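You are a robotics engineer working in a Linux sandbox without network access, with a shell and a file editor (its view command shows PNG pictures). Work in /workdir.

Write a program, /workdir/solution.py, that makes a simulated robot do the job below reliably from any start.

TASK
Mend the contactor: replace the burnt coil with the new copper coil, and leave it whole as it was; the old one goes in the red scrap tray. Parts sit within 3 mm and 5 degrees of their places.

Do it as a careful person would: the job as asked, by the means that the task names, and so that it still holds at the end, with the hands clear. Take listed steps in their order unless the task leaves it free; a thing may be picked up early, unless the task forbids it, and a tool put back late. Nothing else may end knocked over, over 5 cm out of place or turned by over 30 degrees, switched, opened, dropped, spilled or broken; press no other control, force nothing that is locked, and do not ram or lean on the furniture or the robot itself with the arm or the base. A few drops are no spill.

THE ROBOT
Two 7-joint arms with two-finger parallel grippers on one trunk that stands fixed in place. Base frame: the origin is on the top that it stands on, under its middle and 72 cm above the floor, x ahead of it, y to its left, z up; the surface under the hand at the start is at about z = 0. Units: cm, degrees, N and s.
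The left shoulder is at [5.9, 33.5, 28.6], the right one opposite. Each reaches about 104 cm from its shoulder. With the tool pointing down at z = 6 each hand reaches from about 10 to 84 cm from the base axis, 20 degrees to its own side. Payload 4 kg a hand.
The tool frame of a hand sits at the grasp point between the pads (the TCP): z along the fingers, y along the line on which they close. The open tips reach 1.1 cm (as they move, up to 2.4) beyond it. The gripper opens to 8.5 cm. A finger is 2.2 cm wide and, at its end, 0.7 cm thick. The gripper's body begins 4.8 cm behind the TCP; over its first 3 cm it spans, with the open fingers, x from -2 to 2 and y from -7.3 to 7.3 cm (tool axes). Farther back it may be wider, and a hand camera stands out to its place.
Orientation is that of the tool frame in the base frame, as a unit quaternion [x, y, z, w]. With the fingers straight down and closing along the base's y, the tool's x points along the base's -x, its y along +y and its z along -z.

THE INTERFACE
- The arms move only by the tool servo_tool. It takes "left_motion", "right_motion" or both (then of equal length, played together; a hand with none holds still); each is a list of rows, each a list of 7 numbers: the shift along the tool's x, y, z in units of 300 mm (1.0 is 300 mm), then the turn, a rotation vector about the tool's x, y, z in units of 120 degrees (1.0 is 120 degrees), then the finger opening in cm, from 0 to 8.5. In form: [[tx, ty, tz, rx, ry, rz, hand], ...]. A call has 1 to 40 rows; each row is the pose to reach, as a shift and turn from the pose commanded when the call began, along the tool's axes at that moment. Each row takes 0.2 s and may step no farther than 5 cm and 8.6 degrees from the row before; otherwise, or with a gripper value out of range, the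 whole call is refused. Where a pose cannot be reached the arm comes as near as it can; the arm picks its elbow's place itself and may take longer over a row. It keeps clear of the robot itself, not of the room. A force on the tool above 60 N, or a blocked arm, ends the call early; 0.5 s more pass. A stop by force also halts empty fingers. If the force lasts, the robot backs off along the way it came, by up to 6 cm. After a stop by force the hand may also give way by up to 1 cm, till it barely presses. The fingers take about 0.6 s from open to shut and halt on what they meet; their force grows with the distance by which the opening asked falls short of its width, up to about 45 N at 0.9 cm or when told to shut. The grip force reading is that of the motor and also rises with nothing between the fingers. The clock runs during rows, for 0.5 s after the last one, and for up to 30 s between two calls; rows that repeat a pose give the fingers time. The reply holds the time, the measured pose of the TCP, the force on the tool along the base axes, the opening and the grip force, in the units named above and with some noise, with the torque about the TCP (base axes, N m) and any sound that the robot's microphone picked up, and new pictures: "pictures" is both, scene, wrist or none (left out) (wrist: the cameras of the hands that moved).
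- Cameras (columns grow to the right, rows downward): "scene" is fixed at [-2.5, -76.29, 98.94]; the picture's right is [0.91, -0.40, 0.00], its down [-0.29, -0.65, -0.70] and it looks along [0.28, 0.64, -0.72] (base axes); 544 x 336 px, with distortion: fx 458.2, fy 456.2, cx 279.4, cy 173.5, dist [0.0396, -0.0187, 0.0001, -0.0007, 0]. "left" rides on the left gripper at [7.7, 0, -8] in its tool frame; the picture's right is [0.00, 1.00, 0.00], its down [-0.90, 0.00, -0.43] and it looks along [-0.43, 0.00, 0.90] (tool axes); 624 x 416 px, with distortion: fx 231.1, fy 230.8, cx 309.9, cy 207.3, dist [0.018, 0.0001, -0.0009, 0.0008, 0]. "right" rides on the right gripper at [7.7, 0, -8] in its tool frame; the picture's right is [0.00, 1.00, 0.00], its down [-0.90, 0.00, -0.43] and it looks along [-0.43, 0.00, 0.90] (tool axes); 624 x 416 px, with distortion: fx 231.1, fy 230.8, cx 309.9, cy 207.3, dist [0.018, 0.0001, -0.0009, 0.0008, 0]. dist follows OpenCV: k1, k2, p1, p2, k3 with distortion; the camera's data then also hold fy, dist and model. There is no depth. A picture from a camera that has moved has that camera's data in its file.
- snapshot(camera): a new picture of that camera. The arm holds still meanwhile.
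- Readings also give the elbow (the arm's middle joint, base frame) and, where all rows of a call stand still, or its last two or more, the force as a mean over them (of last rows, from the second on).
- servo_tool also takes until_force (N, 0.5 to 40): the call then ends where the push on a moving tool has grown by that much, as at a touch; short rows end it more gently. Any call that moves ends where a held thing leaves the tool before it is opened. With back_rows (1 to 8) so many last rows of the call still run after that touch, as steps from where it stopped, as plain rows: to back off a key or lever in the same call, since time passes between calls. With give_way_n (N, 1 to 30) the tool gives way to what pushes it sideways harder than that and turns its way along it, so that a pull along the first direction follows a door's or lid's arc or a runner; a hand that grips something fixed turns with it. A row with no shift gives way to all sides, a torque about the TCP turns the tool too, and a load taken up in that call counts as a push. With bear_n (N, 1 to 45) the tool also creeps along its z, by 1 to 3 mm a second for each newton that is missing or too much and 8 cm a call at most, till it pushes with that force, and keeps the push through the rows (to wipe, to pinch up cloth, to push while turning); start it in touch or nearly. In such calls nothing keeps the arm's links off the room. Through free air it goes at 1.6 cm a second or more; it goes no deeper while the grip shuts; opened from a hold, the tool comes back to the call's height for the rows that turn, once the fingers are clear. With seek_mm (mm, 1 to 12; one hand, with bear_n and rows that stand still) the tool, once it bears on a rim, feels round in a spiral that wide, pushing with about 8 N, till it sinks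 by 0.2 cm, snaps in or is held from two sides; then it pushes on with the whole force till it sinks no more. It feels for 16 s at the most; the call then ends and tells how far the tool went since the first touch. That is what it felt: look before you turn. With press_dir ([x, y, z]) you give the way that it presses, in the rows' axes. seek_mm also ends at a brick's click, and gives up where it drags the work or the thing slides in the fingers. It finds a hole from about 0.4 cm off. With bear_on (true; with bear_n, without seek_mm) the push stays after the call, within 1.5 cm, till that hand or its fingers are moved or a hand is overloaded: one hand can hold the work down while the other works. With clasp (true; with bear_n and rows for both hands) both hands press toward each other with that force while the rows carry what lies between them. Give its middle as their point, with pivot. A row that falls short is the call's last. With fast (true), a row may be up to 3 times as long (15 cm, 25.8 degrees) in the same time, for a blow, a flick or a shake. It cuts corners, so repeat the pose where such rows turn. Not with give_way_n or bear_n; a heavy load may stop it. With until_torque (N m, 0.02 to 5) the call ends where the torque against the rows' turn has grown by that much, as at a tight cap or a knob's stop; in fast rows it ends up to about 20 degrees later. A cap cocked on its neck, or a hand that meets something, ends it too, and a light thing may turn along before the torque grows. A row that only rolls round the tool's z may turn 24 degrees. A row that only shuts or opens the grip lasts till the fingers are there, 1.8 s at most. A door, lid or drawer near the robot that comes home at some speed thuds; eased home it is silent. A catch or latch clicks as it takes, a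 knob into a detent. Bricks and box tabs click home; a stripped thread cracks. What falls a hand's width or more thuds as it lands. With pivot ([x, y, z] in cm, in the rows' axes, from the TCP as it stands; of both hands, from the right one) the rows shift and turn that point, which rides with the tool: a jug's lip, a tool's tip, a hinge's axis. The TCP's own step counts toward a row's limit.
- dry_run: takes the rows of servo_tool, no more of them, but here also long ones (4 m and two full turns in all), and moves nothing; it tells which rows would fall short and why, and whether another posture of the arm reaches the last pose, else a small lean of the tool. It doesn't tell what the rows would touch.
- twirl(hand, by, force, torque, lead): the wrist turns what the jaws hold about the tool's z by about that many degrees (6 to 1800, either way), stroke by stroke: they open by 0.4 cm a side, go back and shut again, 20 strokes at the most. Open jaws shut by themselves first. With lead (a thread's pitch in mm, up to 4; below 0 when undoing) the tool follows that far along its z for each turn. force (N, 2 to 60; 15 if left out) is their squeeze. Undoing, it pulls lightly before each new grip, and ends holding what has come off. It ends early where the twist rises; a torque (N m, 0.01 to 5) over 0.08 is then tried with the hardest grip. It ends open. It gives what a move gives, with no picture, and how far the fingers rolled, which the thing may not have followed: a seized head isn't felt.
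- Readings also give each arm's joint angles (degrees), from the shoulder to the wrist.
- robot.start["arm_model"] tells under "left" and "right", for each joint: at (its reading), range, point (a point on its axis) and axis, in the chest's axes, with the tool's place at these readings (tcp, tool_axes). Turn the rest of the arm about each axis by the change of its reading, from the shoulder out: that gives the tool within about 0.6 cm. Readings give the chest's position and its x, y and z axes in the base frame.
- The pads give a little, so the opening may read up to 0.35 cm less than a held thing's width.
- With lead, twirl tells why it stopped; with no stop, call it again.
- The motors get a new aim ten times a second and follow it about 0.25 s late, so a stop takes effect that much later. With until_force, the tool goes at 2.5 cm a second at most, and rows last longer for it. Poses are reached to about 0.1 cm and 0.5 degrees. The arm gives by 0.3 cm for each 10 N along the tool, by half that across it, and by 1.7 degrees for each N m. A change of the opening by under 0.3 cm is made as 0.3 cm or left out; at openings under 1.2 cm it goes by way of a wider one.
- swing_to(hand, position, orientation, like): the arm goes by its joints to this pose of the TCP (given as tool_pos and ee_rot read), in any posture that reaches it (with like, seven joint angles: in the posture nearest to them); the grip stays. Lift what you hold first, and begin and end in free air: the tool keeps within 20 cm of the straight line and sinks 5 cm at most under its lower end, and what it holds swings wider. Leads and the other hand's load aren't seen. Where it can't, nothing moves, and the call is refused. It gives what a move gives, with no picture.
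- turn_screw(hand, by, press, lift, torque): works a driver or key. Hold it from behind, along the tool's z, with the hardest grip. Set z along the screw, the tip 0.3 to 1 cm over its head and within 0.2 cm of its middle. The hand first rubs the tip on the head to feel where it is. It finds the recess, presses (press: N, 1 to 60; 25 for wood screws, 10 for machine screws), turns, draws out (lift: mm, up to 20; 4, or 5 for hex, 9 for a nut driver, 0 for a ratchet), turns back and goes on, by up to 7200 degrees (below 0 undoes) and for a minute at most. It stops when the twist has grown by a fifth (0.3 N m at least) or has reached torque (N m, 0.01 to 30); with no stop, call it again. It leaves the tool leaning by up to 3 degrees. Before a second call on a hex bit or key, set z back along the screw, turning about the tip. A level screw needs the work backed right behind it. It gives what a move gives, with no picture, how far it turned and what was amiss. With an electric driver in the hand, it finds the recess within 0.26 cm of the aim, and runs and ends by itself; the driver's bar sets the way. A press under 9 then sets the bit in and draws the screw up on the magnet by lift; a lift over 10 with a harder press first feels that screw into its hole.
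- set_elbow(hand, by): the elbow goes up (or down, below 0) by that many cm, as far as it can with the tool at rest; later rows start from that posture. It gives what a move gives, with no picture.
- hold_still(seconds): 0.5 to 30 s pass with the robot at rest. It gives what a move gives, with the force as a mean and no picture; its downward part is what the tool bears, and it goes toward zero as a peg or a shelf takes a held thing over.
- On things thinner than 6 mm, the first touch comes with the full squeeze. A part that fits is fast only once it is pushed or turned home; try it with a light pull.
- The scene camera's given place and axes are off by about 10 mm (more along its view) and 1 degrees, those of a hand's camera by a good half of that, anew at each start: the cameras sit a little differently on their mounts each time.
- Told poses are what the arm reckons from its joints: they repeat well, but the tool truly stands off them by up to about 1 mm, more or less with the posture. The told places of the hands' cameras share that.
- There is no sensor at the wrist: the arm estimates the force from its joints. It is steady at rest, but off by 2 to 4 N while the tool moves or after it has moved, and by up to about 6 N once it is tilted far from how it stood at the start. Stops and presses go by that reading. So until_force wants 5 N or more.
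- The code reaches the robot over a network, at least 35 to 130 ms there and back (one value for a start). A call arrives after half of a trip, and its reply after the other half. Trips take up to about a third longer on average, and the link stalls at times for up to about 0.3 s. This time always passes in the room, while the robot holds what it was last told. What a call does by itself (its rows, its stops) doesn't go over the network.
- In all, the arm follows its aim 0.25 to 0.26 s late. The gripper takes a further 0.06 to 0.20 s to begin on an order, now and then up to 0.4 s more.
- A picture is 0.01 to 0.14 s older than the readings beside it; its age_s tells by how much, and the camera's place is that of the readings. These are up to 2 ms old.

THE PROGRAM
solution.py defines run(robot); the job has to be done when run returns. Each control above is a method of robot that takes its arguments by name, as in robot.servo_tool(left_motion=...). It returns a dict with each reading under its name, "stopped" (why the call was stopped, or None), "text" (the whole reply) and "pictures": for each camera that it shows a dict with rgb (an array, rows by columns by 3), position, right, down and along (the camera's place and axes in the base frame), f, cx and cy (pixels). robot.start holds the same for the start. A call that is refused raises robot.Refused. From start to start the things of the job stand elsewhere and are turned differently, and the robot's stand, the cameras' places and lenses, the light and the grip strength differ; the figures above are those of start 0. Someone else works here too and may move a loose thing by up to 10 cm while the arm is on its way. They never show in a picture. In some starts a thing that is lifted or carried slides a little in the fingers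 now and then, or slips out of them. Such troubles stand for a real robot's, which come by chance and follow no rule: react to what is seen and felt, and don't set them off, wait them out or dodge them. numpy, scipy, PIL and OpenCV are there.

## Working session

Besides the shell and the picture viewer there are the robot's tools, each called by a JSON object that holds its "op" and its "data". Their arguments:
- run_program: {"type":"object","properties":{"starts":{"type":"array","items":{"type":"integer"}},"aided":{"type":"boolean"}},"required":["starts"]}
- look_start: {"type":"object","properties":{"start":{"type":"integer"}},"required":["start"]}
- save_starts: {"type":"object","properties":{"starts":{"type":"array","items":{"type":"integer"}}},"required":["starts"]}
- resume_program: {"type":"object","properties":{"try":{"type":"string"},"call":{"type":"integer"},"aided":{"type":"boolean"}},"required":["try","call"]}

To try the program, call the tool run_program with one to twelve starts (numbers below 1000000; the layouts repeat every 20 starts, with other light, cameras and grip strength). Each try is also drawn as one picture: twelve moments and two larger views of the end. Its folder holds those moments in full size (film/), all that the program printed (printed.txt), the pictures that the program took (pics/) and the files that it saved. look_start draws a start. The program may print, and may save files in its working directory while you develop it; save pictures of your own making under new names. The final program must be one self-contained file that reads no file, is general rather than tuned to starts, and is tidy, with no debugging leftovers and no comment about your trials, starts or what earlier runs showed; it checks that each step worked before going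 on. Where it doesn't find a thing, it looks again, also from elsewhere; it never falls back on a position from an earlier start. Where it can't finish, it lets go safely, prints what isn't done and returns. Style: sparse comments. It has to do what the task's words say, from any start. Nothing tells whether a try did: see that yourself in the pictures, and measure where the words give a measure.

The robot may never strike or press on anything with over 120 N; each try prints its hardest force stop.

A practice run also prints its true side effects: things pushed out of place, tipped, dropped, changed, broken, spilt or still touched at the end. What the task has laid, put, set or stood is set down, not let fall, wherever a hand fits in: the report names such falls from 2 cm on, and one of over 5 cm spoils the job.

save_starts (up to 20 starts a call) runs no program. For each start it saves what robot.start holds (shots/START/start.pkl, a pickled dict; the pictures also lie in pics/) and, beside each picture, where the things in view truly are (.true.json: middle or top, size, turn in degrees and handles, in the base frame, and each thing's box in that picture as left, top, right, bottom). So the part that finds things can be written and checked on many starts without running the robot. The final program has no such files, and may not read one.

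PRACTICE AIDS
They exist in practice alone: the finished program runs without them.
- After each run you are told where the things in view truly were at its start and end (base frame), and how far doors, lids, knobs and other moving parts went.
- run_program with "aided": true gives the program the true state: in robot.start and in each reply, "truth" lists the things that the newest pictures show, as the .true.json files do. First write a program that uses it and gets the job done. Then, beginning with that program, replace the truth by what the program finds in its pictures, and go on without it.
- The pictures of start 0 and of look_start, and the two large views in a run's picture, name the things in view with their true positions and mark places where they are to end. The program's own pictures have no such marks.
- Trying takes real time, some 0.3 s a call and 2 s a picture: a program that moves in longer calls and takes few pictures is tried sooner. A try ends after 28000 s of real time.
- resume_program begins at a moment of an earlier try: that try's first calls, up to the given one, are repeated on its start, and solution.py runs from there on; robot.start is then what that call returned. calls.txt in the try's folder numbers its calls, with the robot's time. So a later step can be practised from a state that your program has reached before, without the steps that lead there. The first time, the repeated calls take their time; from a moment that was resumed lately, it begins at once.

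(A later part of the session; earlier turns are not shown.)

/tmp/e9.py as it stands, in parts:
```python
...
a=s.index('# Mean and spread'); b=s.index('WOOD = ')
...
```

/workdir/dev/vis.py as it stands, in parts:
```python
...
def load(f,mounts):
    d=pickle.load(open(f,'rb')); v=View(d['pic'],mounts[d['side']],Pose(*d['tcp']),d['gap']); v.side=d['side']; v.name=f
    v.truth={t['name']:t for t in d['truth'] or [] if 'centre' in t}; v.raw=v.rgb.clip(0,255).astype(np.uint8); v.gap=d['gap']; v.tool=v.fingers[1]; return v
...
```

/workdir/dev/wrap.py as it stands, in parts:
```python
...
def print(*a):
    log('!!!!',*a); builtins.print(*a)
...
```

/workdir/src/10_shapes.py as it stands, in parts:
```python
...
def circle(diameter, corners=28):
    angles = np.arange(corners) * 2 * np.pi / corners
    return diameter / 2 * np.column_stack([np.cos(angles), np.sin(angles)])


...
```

```bash
cd /workdir; cat dev/u1.py; cat dev/h.py; ls runs | tail -30; ls shots | tr '\n' ' '; ls shots/113 shots/113/pics; cat dev/sum.sh dev/lg.sh
```

```text
import sys,pickle,os,time,json,glob
exec(''.join(open('/workdir/src/'+f).read() for f in sorted(os.listdir('/workdir/src'))).replace("            return sum(np.max(fault","            self.faults=[np.max(f,initial=0) for f in faults]\n            return sum(np.max(fault").replace("        total, way = best[-1]\n","        total, way = best[-1]; self.total=total\n"))
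np.set_printoptions(suppress=True,precision=0,linewidth=200)
class Rb: pass
NM='elbow wrist leaf wall sink low inward outw elbin elblow close stray'.split()
for n in sys.argv[1:]:
    rb=Rb(); rb.start=pickle.load(open(f'shots/{n}/start.pkl','rb'))
    for side in ('right','left'):
        a=Arm(rb,side); q=np.array(a.reading('joint angles')); t=time.time(); W=a.model.way_out(q,a.doorstep); t=time.time()-t; rate=a.model.hazards(q)
        T=[];F=[];L=[]
        for p,r in zip([q]+W,W):
            s=np.linspace(0,1,40)[:,None]; tcp,R,e,w=a.model.forward(p+s*(r-p)); T.append(tcp); L.append(lean_of(-R[:,:,2]).max()); rate(p,r); F.append(a.model.faults)
        T=np.vstack(T); F=np.max(F,0); c=(T[:,0]>52)&(T[:,0]<T[0,0]-1)
        if a.model.total>3 or T[0,0]>53 or T[:,0].max()>max(T[0,0]+1,45): print(n,side,a.pose.p,len(W),'cost0 %.1f'%a.model.total,'maxx %.1f'%T[:,0].max(),'crossz %.1f'%(T[c,2].min() if c.any() else 0),'minz %.0f lean %.0f'%(T[:,2].min(),max(L)),{k:round(float(v),1) for k,v in zip(NM,F) if v>.7},'%.0fs'%t)
import sys,pickle,glob,os,time,json,warnings
warnings.simplefilter('ignore')
exec(''.join(open('/workdir/src/'+f).read() for f in sorted(os.listdir('/workdir/src'))))
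exec(''.join(open('/workdir/dev/vis.py').readlines()[6:27]))
np.set_printoptions(suppress=True,precision=2,linewidth=200)
NAMES={'head':'contactor head','spring':'return spring','burnt coil':'burnt coil','new coil':'new copper coil','contactor base':'contactor base','scrap tray':'red scrap tray'}
class Rb: pass
def ypr(R): return Rotation.from_matrix(R).as_euler('ZYX',degrees=True).round(0)
def sg(s): return 'e%.2f c%.2f L%.0f'%(s.edges,s.colour,s.length) if s else '-'
def view(run,n):
    f='/workdir/runs/%s/%03d.pkl'%(run,n); d=pickle.load(open(f,'rb')); m=Mount(); m.correct(d['mount'])
    v=View(d['pic'],m,Pose(*d['tcp']),d['gap']); v.name=f; v.d=d; v.gap=d['gap']; v.tool=v.fingers[1]; v.raw=v.rgb.clip(0,255).astype(np.uint8)
    v.truth={t['name']:t for t in d['truth'] or [] if 'centre' in t}; return v
_rb=Rb(); _rb.start=pickle.load(open('/workdir/shots/0/start.pkl','rb'))
def state(v):
    J=Repair(_rb); b=J.bench
    for t in b.things+[b.board]:
        if t.name in v.d['known']: t.pose=Pose(*v.d['known'][t.name])
    return J,b
def full(v,marks=(),gain=1):
    im=np.ascontiguousarray(v.raw[:,:,::-1])
    if gain!=1: im=(255*(im/255.)**(1/gain)).astype(np.uint8)
    for k,p in enumerate(marks): q=tuple(map(int,v.project(np.array(p,float)))); cv2.circle(im,q,9,(0,255,255),1); cv2.putText(im,str(k),(q[0]+9,q[1]),0,.4,(0,255,255),1)
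    cv2.putText(im,v.name[14:-4],(3,14),0,0.45,(0,255,255),1); return im
018_start103
018_start104
018_start105
018_start106
018_start108
018_start109
018_start110
018_start111
018_start112
018_start113
022_start102
022_start104
022_start106
022_start111
023_start102
023_start104
023_start106
023_start111
024_start113
024_start203
024_start234
024_start300
024_start301
024_start302
024_start305
024_start307
024_start308
024_start309
024_start310
024_start311
0 1 10 102 104 106 11 111 113 12 122 13 14 142 15 16 162 17 18 182 19 2 200 201 202 203 204 205 206 207 208 209 210 211 212 213 214 215 216 217 218 219 220 221 222 223 224 225 226 227 228 229 230 231 232 233 234 235 236 237 238 239 3 4 5 6 7 8 9 shots/113:
pics
start.pkl

shots/113/pics:
000_left.json
000_left.png
000_left.true.json
000_right.json
000_right.png
000_right.true.json
000_scene.json
000_scene.png
000_scene.true.json
#!/bin/bash
# sum.sh run-prefix : compact story of each try
for d in /workdir/runs/$1*; do
 echo "## $(basename $d) looks=$(grep -c LOOK $d/log.txt) $(grep -o '^t=[0-9]*' $d/log.txt | tail -1) $(grep END $d/log.txt)"
 grep -E '^==|!!!!|seek_mm|Traceback|Error' $d/log.txt | sed -E 's/^t=.*seek_mm.*touch: /SEEK/; s/^t=.*seek_mm.*/SEEK/; s/== //; s/contactor //; s/ coil//; s/TAKE (\S+) \S+/T:\1/; s/PUT (\S+) (\S+)/P:\1>\2/; s/!!!! Done.*/DONE/' | tr '\n' ' ' | cut -c1-${W:-700}; echo
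done
#!/bin/bash
# lg.sh run from-pattern nlines [occurrence]
f=/workdir/runs/$1/log.txt; n=$(grep -n "$2" $f | sed -n "${4:-1}p" | cut -d: -f1)
sed -n "$n,+$3p" $f | sed "s/cpu=[0-9]* //; s/ elb [0-9.]*//; s/{'until_force': \([0-9]*\)}/uf\1/; s/stopped in row \([0-9]*\) ([a-z]* hand): the force on the tool changed by as much as was asked/TOUCH r\1/; s/  */ /g" | cut -c1-${W:-190}
```

```bash
cd /workdir; cat src/10_shapes.py src/65_plan.py
```

```text
# ---------------------------------------------------------------- shapes of the things

COLOURS = ['wood', 'green', 'dark', 'pale', 'copper', 'burnt', 'red', 'blue']
# The colours that may show a tint; its mean and spread in log(red/green), log(green/blue), log(green), from the wood's.
TINTS = {
    'wood': ([0.0, 0.0, -0.1], [0.05, 0.08, 0.45]),
    'green': ([-0.31, -0.28, -0.45], [0.04, 0.05, 0.35]),
    'dark': ([-0.21, -0.37, -1.4], [0.05, 0.06, 0.55]),
    'pale': ([-0.18, -0.29, 0.1], [0.06, 0.08, 0.35]),
    'copper': ([0.4, 0.45, -0.9], [0.17, 0.3, 0.5]),
    'burnt': ([-0.06, -0.26, -1.4], [0.06, 0.06, 0.55]),
    'burnt, dark or pale': ([-0.14, -0.3, -0.5], [0.04, 0.04, 0.25]),
    'burnt or copper': ([0.06, -0.08, -1.7], [0.05, 0.1, 0.4]),
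    'red': ([1.0, -0.22, -1.0], [0.3, 0.1, 0.5]),
    'blue': ([-0.62, -0.9, -0.4], [0.15, 0.15, 0.4]),
}
WOOD = np.array([0.26, 0.41, 4.87])
BOARD_TOP = 0.9
PLATE_TOP = 1.64


def rectangle(x, y):
    return np.array([[x, y], [-x, y], [-x, -y], [x, -y]]) / 2


def circle(diameter, corners=28):
    angles = np.arange(corners) * 2 * np.pi / corners
    return diameter / 2 * np.column_stack([np.cos(angles), np.sin(angles)])


def rounded(x, y, radius):
    arc = radius * np.array([[1, 0], [0.87, 0.5], [0.5, 0.87], [0, 1]])
    return np.vstack([corner + arc @ turn('z', 90 * k)[:2, :2].T
                      for k, corner in enumerate(rectangle(x - 2 * radius, y - 2 * radius))])


def lattice(*ticks):
    return np.array(list(itertools.product(*ticks)), float)


class Shape:
    """Boxes that block sight and fingers, with samples of the edges and of the coloured skin."""

    def __init__(self, spacing=0.3, opaque=True):
        self.spacing, self.opaque = spacing, opaque
        self.boxes = np.zeros((0, 2, 3))
        self.edges = np.zeros((0, 4, 3))
        self.creases = np.zeros(0, bool)
        self.skin = np.zeros((0, 2, 3))
        self.colours = np.zeros(0, int)

    @property
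    def size(self):
        return np.ptp(self.boxes, axis=(0, 1))

    def paint(self, points, normal, colour):
        self.skin = np.concatenate([self.skin, [[point, normal] for point in points]])
        self.colours = np.r_[self.colours, [COLOURS.index(colour)] * len(points)]
        return self

    def box(self, x, y, low, high, colour=None, at=(0, 0)):
        corners = np.array([[-x / 2, -y / 2, low], [x / 2, y / 2, high]]) + [*at, 0]
        self.boxes = np.concatenate([self.boxes, [corners]])
        counts = np.round((corners[1] - corners[0]) / (2.5 * self.spacing)).astype(int)
        for axis, end in itertools.product(range(3), (0, 1)) if colour else ():
            ticks = [a + (b - a) * (np.arange(n) + 0.5) / max(n, 1) for a, b, n in zip(*corners, counts)]
            ticks[axis] = [corners[end, axis]]
            if all(len(row) for row in ticks):
                self.paint(lattice(*ticks), (2 * end - 1) * np.eye(3)[axis], colour)
        return self

    def edge(self, a, b, face, other, crease):
        count = max(1, round(np.linalg.norm(b - a) / self.spacing))
        rows = [[a + (b - a) * (k + 0.5) / count, (b - a) / count, face, other] for k in range(count)]
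        self.edges = np.concatenate([self.edges, rows])
        self.creases = np.r_[self.creases, [crease] * count]

    def prism(self, outline, low, high, parts='low high sides', crease=False, axes=np.eye(3)):
        """Edges of an outline swept along z; without crease they count only on the silhouette."""
        points = np.column_stack([outline, np.zeros(len(outline))]) @ axes.T
        up = axes[:, 2]
        faces = unit(np.cross(np.roll(points, -1, axis=0) - points, up))
        for k, (a, b) in enumerate(zip(points, np.roll(points, -1, axis=0))):
            if 'low' in parts:
                self.edge(a + low * up, b + low * up, faces[k], -up, crease)
            if 'high' in parts:
                self.edge(a + high * up, b + high * up, faces[k], up, crease)
            if 'sides' in parts:
                self.edge(a + low * up, a + high * up, faces[k], faces[k - 1], crease)
        return self


def base_shape():
    shape = Shape(0.4).box(12.4, 15.0, 0, PLATE_TOP, 'green').prism(rectangle(12.42, 15.02), 0, PLATE_TOP)
    shape.box(9.2, 5.55, PLATE_TOP, 2.8, 'dark').prism(rectangle(9.22, 5.56), PLATE_TOP, 2.8)
    shape.box(7.6, 5.6, 2.8, 3.65, 'dark').prism(rectangle(7.6, 5.63), 2.8, 3.65, 'high sides')
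    for x, width in ((-2.54, 0.73), (0, 1.39), (2.54, 0.73)):
        shape.box(width, 1.5, 3.65, 4.62, at=(x, 0))
        shape.prism(rectangle(width, 1.5) + [x, 0], 0, 4.62, 'high', crease=True)
    return shape.box(0.2, 4.9, 3.65, 4.7, at=(-3.3, 0)).box(0.2, 4.9, 3.65, 4.7, at=(3.3, 0))


def head_shape(shape, z=0.0):
    half = np.array([[3.81, -3.4], [3.81, 1.6], [2.09, 1.6], [2.09, 3.2]])
    profile = np.vstack([half, half[::-1] * [-1, 1]]) + [0, z]
    shape.box(7.6, 5.6, z - 3.4, z + 1.6, 'pale').box(4.18, 5.6, z + 1.6, z + 3.2, 'pale')
    shape.prism(profile, -2.8, 2.8, crease=True, axes=turn('x', 90))
    shape.box(0.94, 1.77, z + 3.2, z + 3.38, 'blue')
    return shape.prism(rectangle(0.94, 1.77), z + 3.2, z + 3.38, 'low high')


def coil_shape(flange, winding):
    shape = Shape(0.25)
    for low in (-1.6, 1.02):
        shape.box(3.8, 4.4, low, low + 0.16, flange).prism(rectangle(3.81, 4.41), low, low + 0.16, 'low high')
    shape.box(3.55, 3.0, -1.44, 1.02, winding).box(2.4, 4.2, -1.44, 1.02, winding)
    shape.prism(rounded(3.55, 4.2, 0.78), -1.44, 1.02, 'low sides')
    shape.prism(rectangle(1.5, 1.7)[::-1], -1.6, 1.18, 'low high', crease=True)
    shape.prism(circle(3.37), 0, 1.6, 'high', crease=True)
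    return shape.prism(circle(2.93)[::-1], 0, 1.6, 'high', crease=True)


def spring_shape():
    shape = Shape(0.25, opaque=False).box(2.7, 2.7, -1, 1)
    shape.prism(circle(2.67), -0.92, 0.92).prism(circle(2.46)[::-1], -0.89, 0.89, 'low high')
    return shape.paint([[*point, z] for point in circle(2.56, 12) for z in (-0.7, 0, 0.7)], [0, 0, 0], 'pale')


def tray_shape():
    shape = Shape(0.5).box(9.4, 12.4, 0, 0.4, 'red')
    for side in (-1, 1):
        shape.box(0.5, 12.0, 0, 2.0, 'red', at=(4.65 * side, 0)).box(9.0, 0.5, 0, 2.0, 'red', at=(0, 6.15 * side))
    return shape.prism(rounded(10.07, 13.1, 0.85), 0, 1.97, 'high').prism(rounded(9.85, 12.85, 0.6), 0, 2, 'low')


def clearance(shape, pose, other, place):
    """The distance between the boxes of two things, at least; below 0 where they overlap."""
    crossed = np.cross(pose.R.T[:, None], place.R.T).reshape(9, 3)
    axes = unit(np.vstack([pose.R.T, place.R.T, crossed[np.linalg.norm(crossed, axis=1) > 0.05]])).T
    (middles, halves), (others, widths) = (
        (at(boxes.mean(axis=1)) @ axes, np.ptp(boxes, axis=1) @ np.abs(at.R.T @ axes) / 2)
        for boxes, at in ((shape.boxes, pose), (other.boxes, place)))
    return (np.abs(middles[:, None] - others) - halves[:, None] - widths).max(axis=2).min()


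def underside(shape, pose):
    """The height of a thing's lowest corner."""
    return pose.p[2] + (shape.boxes * pose.R[2]).min(axis=1).sum(axis=1).min()


def fingertip(gap):
    """How far the fingers reach beyond the TCP."""
    return np.sqrt(5.715 ** 2 - (gap / 2 - 0.49) ** 2) - 3.2


@functools.lru_cache
def gripper(gap, whole=False):
    tip, shape = fingertip(gap), Shape()
    for side in (-1, 1):
        shape.box(2.2, 0.7, tip - 3.8, tip, at=(0, side * (gap / 2 + 0.35)))
        shape.box(1.6, 0.6, tip - 4.0, tip - 1.6, at=(0, side * (gap / 2 + 1.0)))
        shape.box(1.6, 1.3, tip - 5.5, tip - 2.7, at=(0, side * (gap / 2 + 1.35)))
        shape.box(3.9, 3.4, tip - 7.5, tip - 4.0, at=(0, side * (gap / 2 + 1.6)))
    shape.box(4.0, 13.0, -10.0, -5.5)
    if whole:
        shape.box(2.8, 1.4, -5.5, -3.2, at=(0, 4.6)).box(2.8, 1.4, -5.5, -3.2, at=(0, -4.6))
        shape.box(8.0, 8.0, -16, -7.5).box(10.0, 10.0, -36, -16).box(3.0, 5.0, -12.4, -7.3, at=(-4.4, 0))
        shape.box(6.4, 3.8, -12.6, -7.6, at=(7.2, 0)).box(6.0, 9.4, -20, -12.9, at=(6.1, 0))
    return shape


BASE, HEAD = base_shape(), head_shape(Shape(0.35))
CONTACTOR = head_shape(base_shape(), 7.05)
NEW_COIL, BURNT_COIL = coil_shape('pale', 'copper'), coil_shape('burnt', 'burnt')
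SPRING, TRAY = spring_shape(), tray_shape()
BOARD = Shape(1.5).box(26.0, 74.0, -BOARD_TOP, 0, 'wood').prism(rectangle(26.0, 74.0), -BOARD_TOP, 0, 'low high')
DESK = Shape().box(300, 300, -5, 0)
TRUNK = Shape().box(16, 14, 0, 100).box(12, 12, 0, 40, at=(5.9, 33.3)).box(12, 12, 0, 40, at=(5.9, -33.3))
LEAFLET = Shape().box(10, 120, -5, 29, at=(5, 0))
LEAFLET_PLACE = Pose([14, 0, 0], turn('y', 19))
BOARD_LABEL = Shape().box(2.2, 12.0, -0.1, 0.1, at=(-12, 0))
BASE_LABEL = Shape().box(1.6, 2.6, PLATE_TOP - 0.1, PLATE_TOP + 0.1, at=(-5.4, 0))
POINT = Shape().box(0, 0, 0, 0)


# ---------------------------------------------------------------- choosing grips and places

Hold = collections.namedtuple('Hold', 'arm grip opening')
Goal = collections.namedtuple('Goal', 'kind places stances tilts', defaults=[(0,)])


class Planner:
    def __init__(self, bench):
        self.bench = bench

    def seat(self, part):
        seat = self.bench.base.pose @ part.seat
        twins = part.twins[:1] if part is self.bench.head else part.twins
        return [Goal('seat', [(0, seat.p - part.half[2] * UP)], [seat.R @ twin for twin in twins])]

    def scrap(self, part):
        return [Goal('scrap', [(abs(y), self.bench.tray.pose([0, y, 0.4])) for y in (0, -2, 2)], part.stances)]

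    def aside(self, part):
        """Free places on the board; upright is best, then lying. Let go on an edge, a part settles by itself."""
        bench, places = self.bench, []
        for place in bench.board.pose(lattice(np.arange(-7, 7.1, 1.0), np.arange(-32, 32.1, 0.5), [0])):
            pose = Pose(place + part.half[2] * UP, bench.base.pose.R)
            rooms = {thing: clearance(part.solid, pose, thing.solid, thing.pose)
                     for thing in bench.things if thing.pose and thing is not part}
            if min(rooms.values()) > 2.2:
                crowding = sum(max((7 if thing in bench.parts else 3) - room, 0) for thing, room in rooms.items())
                places.append((np.linalg.norm(place - bench.base.pose.p) + 3 * crowding, place))
        spots = []
        for cost, place in sorted(places, key=lambda item: item[0]):
            if len(spots) < 6 and all(np.linalg.norm(place - spot) > 4 for _, spot in spots):
                spots.append((cost, place))
        goals = [Goal('aside', spots, [R for R in part.stances if abs(part.tipped(R) - tipped) < 1], tilts)
                 for tipped, tilts in ((0, (0, -15, 15)), (0, (-30, 30)), (90, (0, -15, 15)), (180, (0,)))]
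        return [goal for goal in goals if goal.stances]

    @staticmethod
    def effort(arm, tool):
        stretch = np.linalg.norm((tool.p - arm.model.shoulder)[:2])
        return lean_of(-tool.R[:, 2]) + 0.1 * angle_of(tool.R @ DOWN) + max(stretch - 60, 0)

    def workable(self, hold, tool, part):
        """Whether the hand can come along its fingers to a pose, and open and shut there."""
        states = [(hold.grip.width, tool), (hold.opening, tool), (hold.opening, tool.backed(3))]
        return (all(self.bench.clear(gripper(gap, whole=True), pose, 0.2, part) for gap, pose in states)
                and all(hold.arm.model.posture(pose) is not None for pose in (tool, tool.backed(APPROACH))))

    def landings(self, hold, part, in_hand, goal):
        """Poses in which the held part might be put down at the goal, the easiest first."""
        if goal.kind == 'seat' and not hold.grip.square:
            return []
        grip, hand = in_hand.inverse(), gripper(hold.grip.width, whole=True)
        options = []
        for tilt, flat in itertools.product(goal.tilts, goal.stances):
            R = flat @ from_vector(np.radians(tilt) * grip.R[:, 1])
            stance = Pose(part.height(part.tidy(Pose(R=R)).R) * UP, R)
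            if underside(hand, stance @ grip) > 0.2:
                bother = 1.5 * abs(tilt) + 0.1 * angle_of(R @ part.pose.R.T)
                options += [(cost + bother + self.effort(hold.arm, stance @ grip + place), stance + place)
                            for cost, place in goal.places]
        return [pose for _, pose in sorted(options, key=lambda item: item[0])[:100]]

    def landing(self, hold, part, in_hand, goal):
        for pose in self.landings(hold, part, in_hand, goal):
            free = goal.kind != 'aside' or all(clearance(part.solid, pose, thing.solid, thing.pose) > 1.5
                                               for thing in self.bench.things if thing.pose and thing is not part)
            if free and self.workable(hold, pose @ in_hand.inverse(), part):
                return pose
        return None

    def hold_for(self, part, goals):
        """The easiest way to take a part that allows it to be put down at the first possible goal."""
        bench, options = self.bench, []
        latched = part is bench.head and bench.seated(part)
        for grip, arm in itertools.product(part.grips, bench.arms):
            tool = part.pose @ grip.tool
            if underside(gripper(grip.width, whole=True), tool) > 0.2:
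                cost = grip.cost + self.effort(arm, tool) + 10 * (arm is not bench.arm)
                if latched and grip.square and not self.foothold(bench.other(arm), tool):
                    cost += 100
                options += [(cost + extra, Hold(arm, grip, min(grip.width + play, 8.5)))
                            for play, extra in ((1.8, 0), (0.8, 10))]
        takes = functools.cache(lambda hold: self.workable(hold, part.pose @ hold.grip.tool, part))
        for goal in goals:
            stances = np.array(goal.stances)
            leans = [lean_of(-stances @ hold.grip.tool.R[:, 2]).min() for _, hold in options]
            for k in np.argsort([cost + lean ** 2 / 100 for (cost, _), lean in zip(options, leans)], kind='stable'):
                hold = options[k][1]
                if (hold.grip.square or goal.kind != 'seat' and not latched) and takes(hold):
                    if self.landing(hold, part, hold.grip.tool.inverse(), goal):
                        return hold
        return None

    def first_hold(self, part, goals):
        """A hold on the part, or else on a loose neighbour that has to make room for it."""
        bench = self.bench
        rooms = {other: clearance(part.solid, part.pose, other.solid, other.pose)
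                 for other in bench.parts if other is not part and not bench.seated(other)}
        for each in [part, *sorted((other for other in rooms if rooms[other] < 6), key=rooms.get)]:
            hold = self.hold_for(each, goals if each is part else self.aside(each))
            if hold:
                return each, hold
        raise Setback(f'no hand can get at the {part.name}')

    def foothold(self, helper, tool):
        """A pose in which the shut fingers of one hand bear on the base plate, clear of the other at tool."""
        bench, hand, puller = self.bench, gripper(0.0, whole=True), gripper(5.6, whole=True)
        out = helper.outward
        for lean, bearing, yaw in itertools.product((38, 44, 50), (50, 62), (8, 0, 30)):
            R = from_vector(np.radians(lean) * turn('z', bearing * out)[:, 1]) @ turn('z', yaw * out) @ DOWN
            pose = Pose(bench.base.pose([3.0, 5.0 * out, PLATE_TOP + 1.3]), R).backed(fingertip(0))
            way = [pose, pose.backed(4), *helper.between(helper.doorstep, pose.backed(8))]
            if (all(bench.clear(hand, each, 0.2) and clearance(hand, each, puller, tool) > 0.8 for each in way)
                    and all(helper.model.posture(each) is not None for each in (pose, pose.backed(8)))):
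                return pose
        return None
```

View /workdir/shots/113/pics/000_scene.png

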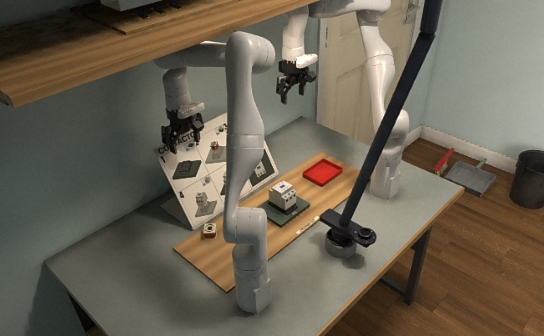

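```bash
cd /workdir; ls runs/024_start113 runs/024_start113/film; head -30 runs/024_start113/log.txt | cut -c1-260; cat shots/113/pics/000_scene.true.json | head -60; grep -il leant runs/*/printed.txt runs/*/log.txt runs/*/calls.txt 2>/dev/null
```

```text
runs/024_start113:
001.pkl
002.pkl
003.pkl
004.pkl
005.pkl
006.pkl
007.pkl
008.pkl
009.pkl
010.pkl
011.pkl
012.pkl
013.pkl
014.pkl
015.pkl
016.pkl
017.pkl
018.pkl
019.pkl
020.pkl
021.pkl
022.pkl
023.pkl
024.pkl
025.pkl
026.pkl
027.pkl
028.pkl
029.pkl
030.pkl
031.pkl
032.pkl
033.pkl
034.pkl
035.pkl
036.pkl
037.pkl
038.pkl
039.pkl
040.pkl
041.pkl
042.pkl
043.pkl
044.pkl
045.pkl
046.pkl
calls.txt
film
film.png
log.txt
pics
printed.txt
solution.py

runs/024_start113/film:
00_0s.png
01_26s.png
02_58s.png
03_79s.png
04_100s.png
05_130s.png
06_163s.png
07_194s.png
08_229s.png
09_270s.png
10_328s.png
11_377s.png
      TRUTH new copper coil [34.4, 24.9, 2.5] 136.0 0
      TRUTH contactor head [25.3, 0.0, 8.0] -90.0 0
      TRUTH red scrap tray [27.8, -25.0, 2.0] -90.0 0
      TRUTH contactor base [25.3, 0.0, 3.3] -90.0 0
t=4 cpu=1 r swing  p [ 28.   -38.    22.03] ypr [-0.1 -0.1  0.1] err [0.   0.   0.03] F [-0.5, 1.7, 2.7] gap 8.52 elb 55.29 
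t=13 cpu=1 r swing  p [ 28.01 -38.    21.98] ypr [ 0.   0.  -0.2] err [ 0.01  0.   -0.02] F [-1.1, 2.0, -0.1] gap 8.52 elb 67.4 
t=16 cpu=1 r swing  p [ 28.   -37.99  22.02] ypr [-0.1  0.1  0.1] err [0.   0.01 0.02] F [-1.4, 3.1, 1.9] gap 8.52 elb 50.11 
t=18 cpu=2 l swing  p [46.53 22.11 24.84] ypr [-0.1 -0.2 -0.1] err [-0.06  0.01  0.02] F [1.1, 0.8, 1.5] gap 8.52 elb 65.59 
t=21 cpu=2 l swing  p [43.46 23.27 23.34] ypr [ -5.4   3.2 -12.9] err [ 15.46 -14.73   1.34] F [0.0, 0.3, 0.5] gap 8.52 elb 68.0 ['the left forearm leant on something, up to 23 N', 'stopped (left hand): the arm was blocked; the commanded pose is now the measur
!!!! Setback: the left arm was stopped on its way.
t=22 cpu=3 r swing  p [ 27.99 -37.98  22.03] ypr [-0.1  0.1  0.1] err [-0.01  0.02  0.03] F [-1.2, 3.0, 1.7] gap 8.52 elb 50.11 
t=26 cpu=3 l swing  p [35.72 30.69 22.65] ypr [ -5.2   2.9 -13.1] err [-0.03  0.05 -0.03] F [1.2, -1.4, -0.4] gap 8.52 elb 70.2 ['the left forearm leant on something, up to 8 N']
t=30 cpu=3 l swing  p [27.99 38.02 21.96] ypr [ -5.5   2.9 -13. ] err [-0.01  0.02 -0.04] F [0.9, -0.1, 1.0] gap 8.52 elb 70.2 
t=46 cpu=3 l swing  p [27.97 38.05 21.95] ypr [ -5.2   3.2 -13. ] err [-0.03  0.05 -0.05] F [-0.1, -0.2, 0.4] gap 8.52 elb 52.48 
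t=48 cpu=3 l swing  p [27.99 38.   21.96] ypr [-0.   0.1 -0.2] err [-0.01  0.   -0.04] F [-1.4, 0.3, 2.2] gap 8.52 elb 49.39 
t=49 cpu=3 l swing  p [27.99 38.01 21.99] ypr [-0.   0.1 -0.2] err [-0.01  0.01 -0.01] F [-1.7, 0.3, 2.0] gap 8.52 elb 49.39 
t=51 cpu=4 l swing  p [23.57 50.1  21.98] ypr [28.6  0.1 -0.2] err [ 0.02  0.01 -0.02] F [0.4, -0.2, -0.3] gap 8.52 elb 49.49 
t=52 cpu=4 l swing  p [20.96 57.04 21.97] ypr [44.9 -0.   0.1] err [-0.04  0.04 -0.03] F [0.9, -1.9, -0.2] gap 8.52 elb 49.88 
t=54 cpu=4 r swing  p [ 29.46 -26.54  23.49] ypr [-0.1  0.1 -0. ] err [0.03 0.03 0.06] F [-0.3, 1.9, -0.1] gap 8.52 elb 50.39 
t=56 cpu=4 r swing  p [ 30.03 -21.93  23.99] ypr [-0.   0.1 -0.1] err [ 0.03  0.07 -0.01] F [-0.8, 0.0, -1.0] gap 8.52 elb 50.62 
snapkeys ['stopped', 'text', 'taken', 'truth', 'pictures'] taken
   LOOK 1 right
t=58 cpu=4 r swing  p [28.13 -6.49 21.11] ypr [-0.2  0.2  0.1] err [ 0.01  0.02 -0.02] F [-1.4, 0.6, 0.1] gap 8.52 elb 51.21 
t=60 cpu=4 r swing  p [27.32  0.16 19.88] ypr [-0.2  0.2  0.1] err [ 0.01  0.03 -0.02] F [-1.8, 1.9, 0.9] gap 8.52 elb 51.01 
   LOOK 2 right
t=63 cpu=4 r swing  p [25.34  0.2  15.88] ypr [-50.1  -0.2  -0.2] err [ 0.03  0.07 -0.02] F [0.1, 3.0, 0.4] gap 8.52 elb 51.2 
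   LOOK 3 right
t=69 cpu=4 r swing  p [25.33  0.15 15.9 ] ypr [44.9 -0.   0.1] err [0.02 0.02 0.  ] F [-1.0, 1.8, -1.5] gap 8.52 elb 50.59 
   LOOK 4 right
t=72 cpu=4 r swing  p [23.8   0.17 15.9 ] ypr [ 11.5 -15.2  -0.1] err [-0.01  0.04  0.  ] F [-1.5, 0.0, 0.3] gap 8.52 elb 51.6 
{"time_s": 0.0, "things": [{"name": "new copper coil", "centre": [34.4, 24.9, 2.5], "size": [4.4, 3.8, 3.2], "yaw": 136.0, "tilt": 0, "foot_top_z": [0.9, 4.1], "box": [203, 223, 217, 239]}, {"name": "contactor head", "centre": [25.3, 0.0, 8.0], "size": [5.6, 7.6, 6.8], "yaw": -90.0, "tilt": 0, "foot_top_z": [4.6, 11.4], "box": [269, 180, 296, 210]}, {"name": "red scrap tray", "top": [27.8, -25.0, 1.3], "size": [11.6, 8.6], "yaw": -90.0}, {"name": "contactor leaflet", "centre": [50.4, 6.4, 13.3], "size": [42.0, 19.3, 26.5], "yaw": -89.0, "tilt": 0, "foot_top_z": [0.0, 26.5], "box": [153, 113, 279, 231]}, {"name": "red scrap tray", "centre": [27.8, -25.0, 2.0], "size": [13.0, 10.0, 2.2], "yaw": -90.0, "tilt": 0, "foot_top_z": [0.9, 3.1], "box": [302, 159, 343, 187]}, {"name": "contactor base", "centre": [25.3, 0.0, 3.3], "size": [15.0, 12.4, 4.7], "yaw": -90.0, "tilt": 0, "foot_top_z": [0.9, 5.6], "box": [257, 196, 310, 228]}, {"name": "repair kit board", "centre": [25.8, 0.0, 0.5], "size": [74.0, 26.0, 0.9], "yaw": -90.0, "tilt": 0, "foot_top_z": [0.0, 0.9], "box": [172, 151, 371, 294]}]}runs/024_start113/log.txt
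```

```bash
cd /workdir; cat > /tmp/s1.py <<'E'
import json,cv2,numpy as np,glob
ims=[]
for n in [13,113,213,233,2,102,202,222]:
    j=json.load(open(f'shots/{n}/pics/000_scene.json')); t=json.load(open(f'shots/{n}/pics/000_scene.true.json'))
    c=[x['centre'] for x in t['things'] if x['name']=='contactor base']
    print(n,j.get('position'),j.get('along'),c)
    im=cv2.imread(f'shots/{n}/pics/000_scene.png'); cv2.putText(im,str(n),(5,20),0,.6,(0,255,255),1); ims.append(im)
cv2.imwrite('v/a.png',np.vstack([np.hstack(ims[i:i+2]) for i in range(0,8,2)]))
print(j)
E
python3 /tmp/s1.py; sed -n 1,12p runs/024_start113/calls.txt | cut -c1-330
```

```text
13 [-6.16, -42.47, 83.93] [0.4131, 0.4824, -0.7724] [[25.3, 0.0, 3.3]]
113 [-59.89, 88.17, 109.68] [0.5533, -0.587, -0.591] [[25.3, 0.0, 3.3]]
213 [-32.17, -140.88, 58.44] [0.347, 0.889, -0.2988] [[25.3, 0.0, 3.3]]
233 [-39.72, 77.33, 77.17] [0.5649, -0.6502, -0.5081] [[25.3, 0.0, 3.3]]
2 [5.11, 63.37, 64.91] [0.213, -0.7298, -0.6496] [[25.3, 0.0, 3.3]]
102 [-39.06, 80.51, 76.34] [0.5883, -0.6211, -0.5179] [[25.3, 0.0, 3.3]]
202 [-25.98, -49.49, 113.74] [0.4009, 0.414, -0.8173] [[25.3, 0.0, 3.3]]
222 [-99.53, -153.13, 83.52] [0.5898, 0.7386, -0.3266] [[25.3, 0.0, 3.3]]
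{'position': [-99.53, -153.13, 83.52], 'right': [0.7814, -0.624, 0.0], 'down': [-0.2038, -0.2552, -0.9452], 'along': [0.5898, 0.7386, -0.3266], 'f': 458.2, 'cx': 279.4, 'cy': 173.5, 'fy': 456.2, 'dist': [0.0396, -0.0187, 0.0001, -0.0007, 0], 'model': 'radial', 'age_s': 0.048}
1 3.5 s swing_to
2 12.9 s swing_to
3 16.1 s swing_to
4 18.2 s swing_to
5 20.8 s swing_to
6 22.4 s swing_to
7 25.7 s swing_to
8 30.2 s swing_to
9 45.8 s swing_to
10 48.1 s swing_to
11 48.8 s swing_to
12 51.1 s swing_to
```

View /workdir/v/a.png

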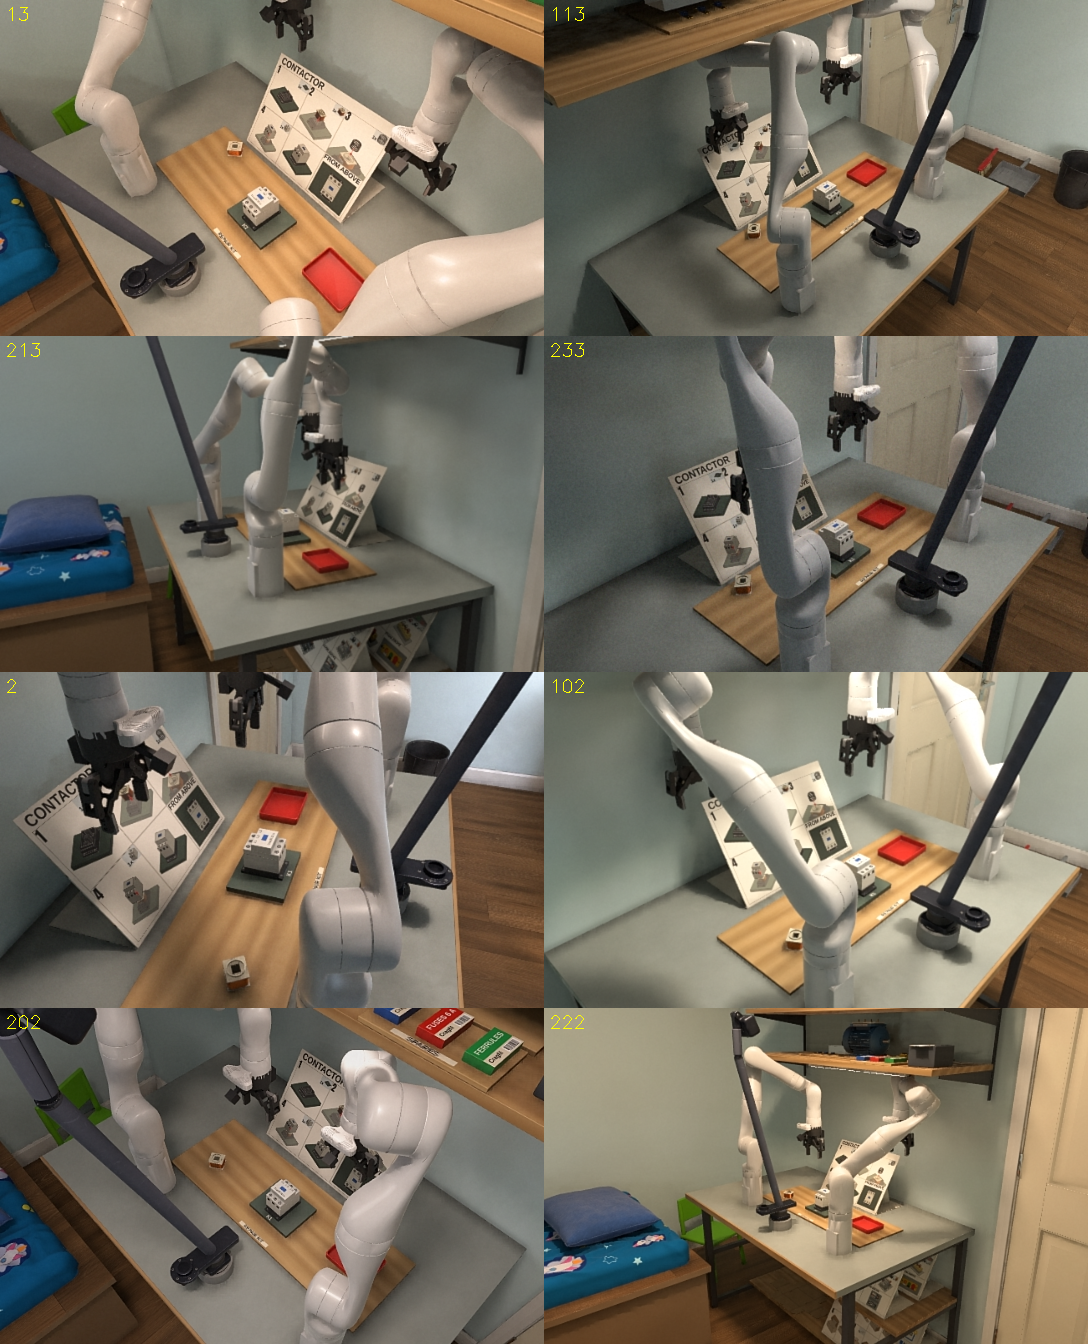

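```bash
cd /workdir; cat > /tmp/s2.py <<'E'
import json,cv2,numpy as np,glob,sys
ims=[]
for n in sys.argv[1:]:
    j=json.load(open(f'shots/{n}/pics/000_scene.json')); t=json.load(open(f'shots/{n}/pics/000_scene.true.json'))
    c=[x['centre'] for x in t['things'] if x['name']=='contactor base'] or [[25.3,0,0]]
    R=np.array([j['right'],j['down'],j['along']]); K=np.array([[j['f'],0,j['cx']],[0,j['fy'],j['cy']],[0,0,1]])
    im=cv2.imread(f'shots/{n}/pics/000_scene.png')
    for dx,col in ((-3,(0,0,255)),(2,(0,255,0)),(7,(255,128,0))):
        P=np.array([[c[0][0]+dx,y+c[0][1],67.5] for y in np.arange(-70,71,4.)]); Q=(P-j['position'])@R.T; Q=Q[Q[:,2]>5]
        q=cv2.projectPoints(Q,np.zeros(3),np.zeros(3),K,np.array(j['dist'],float))[0][:,0]
        for p in q:
            if abs(p).max()<2000: cv2.circle(im,(int(p[0]),int(p[1])),1,col,-1)
    cv2.putText(im,'%s x=%.1f'%(n,c[0][0]),(5,330),0,.6,(0,255,255),1); ims.append(im)
cv2.imwrite('v/a.png',np.vstack([np.hstack(ims[i:i+2]) for i in range(0,len(ims),2)]))
E
python3 /tmp/s2.py 13 113 213 202 222 0 200 220
```

```text
(no output)
```

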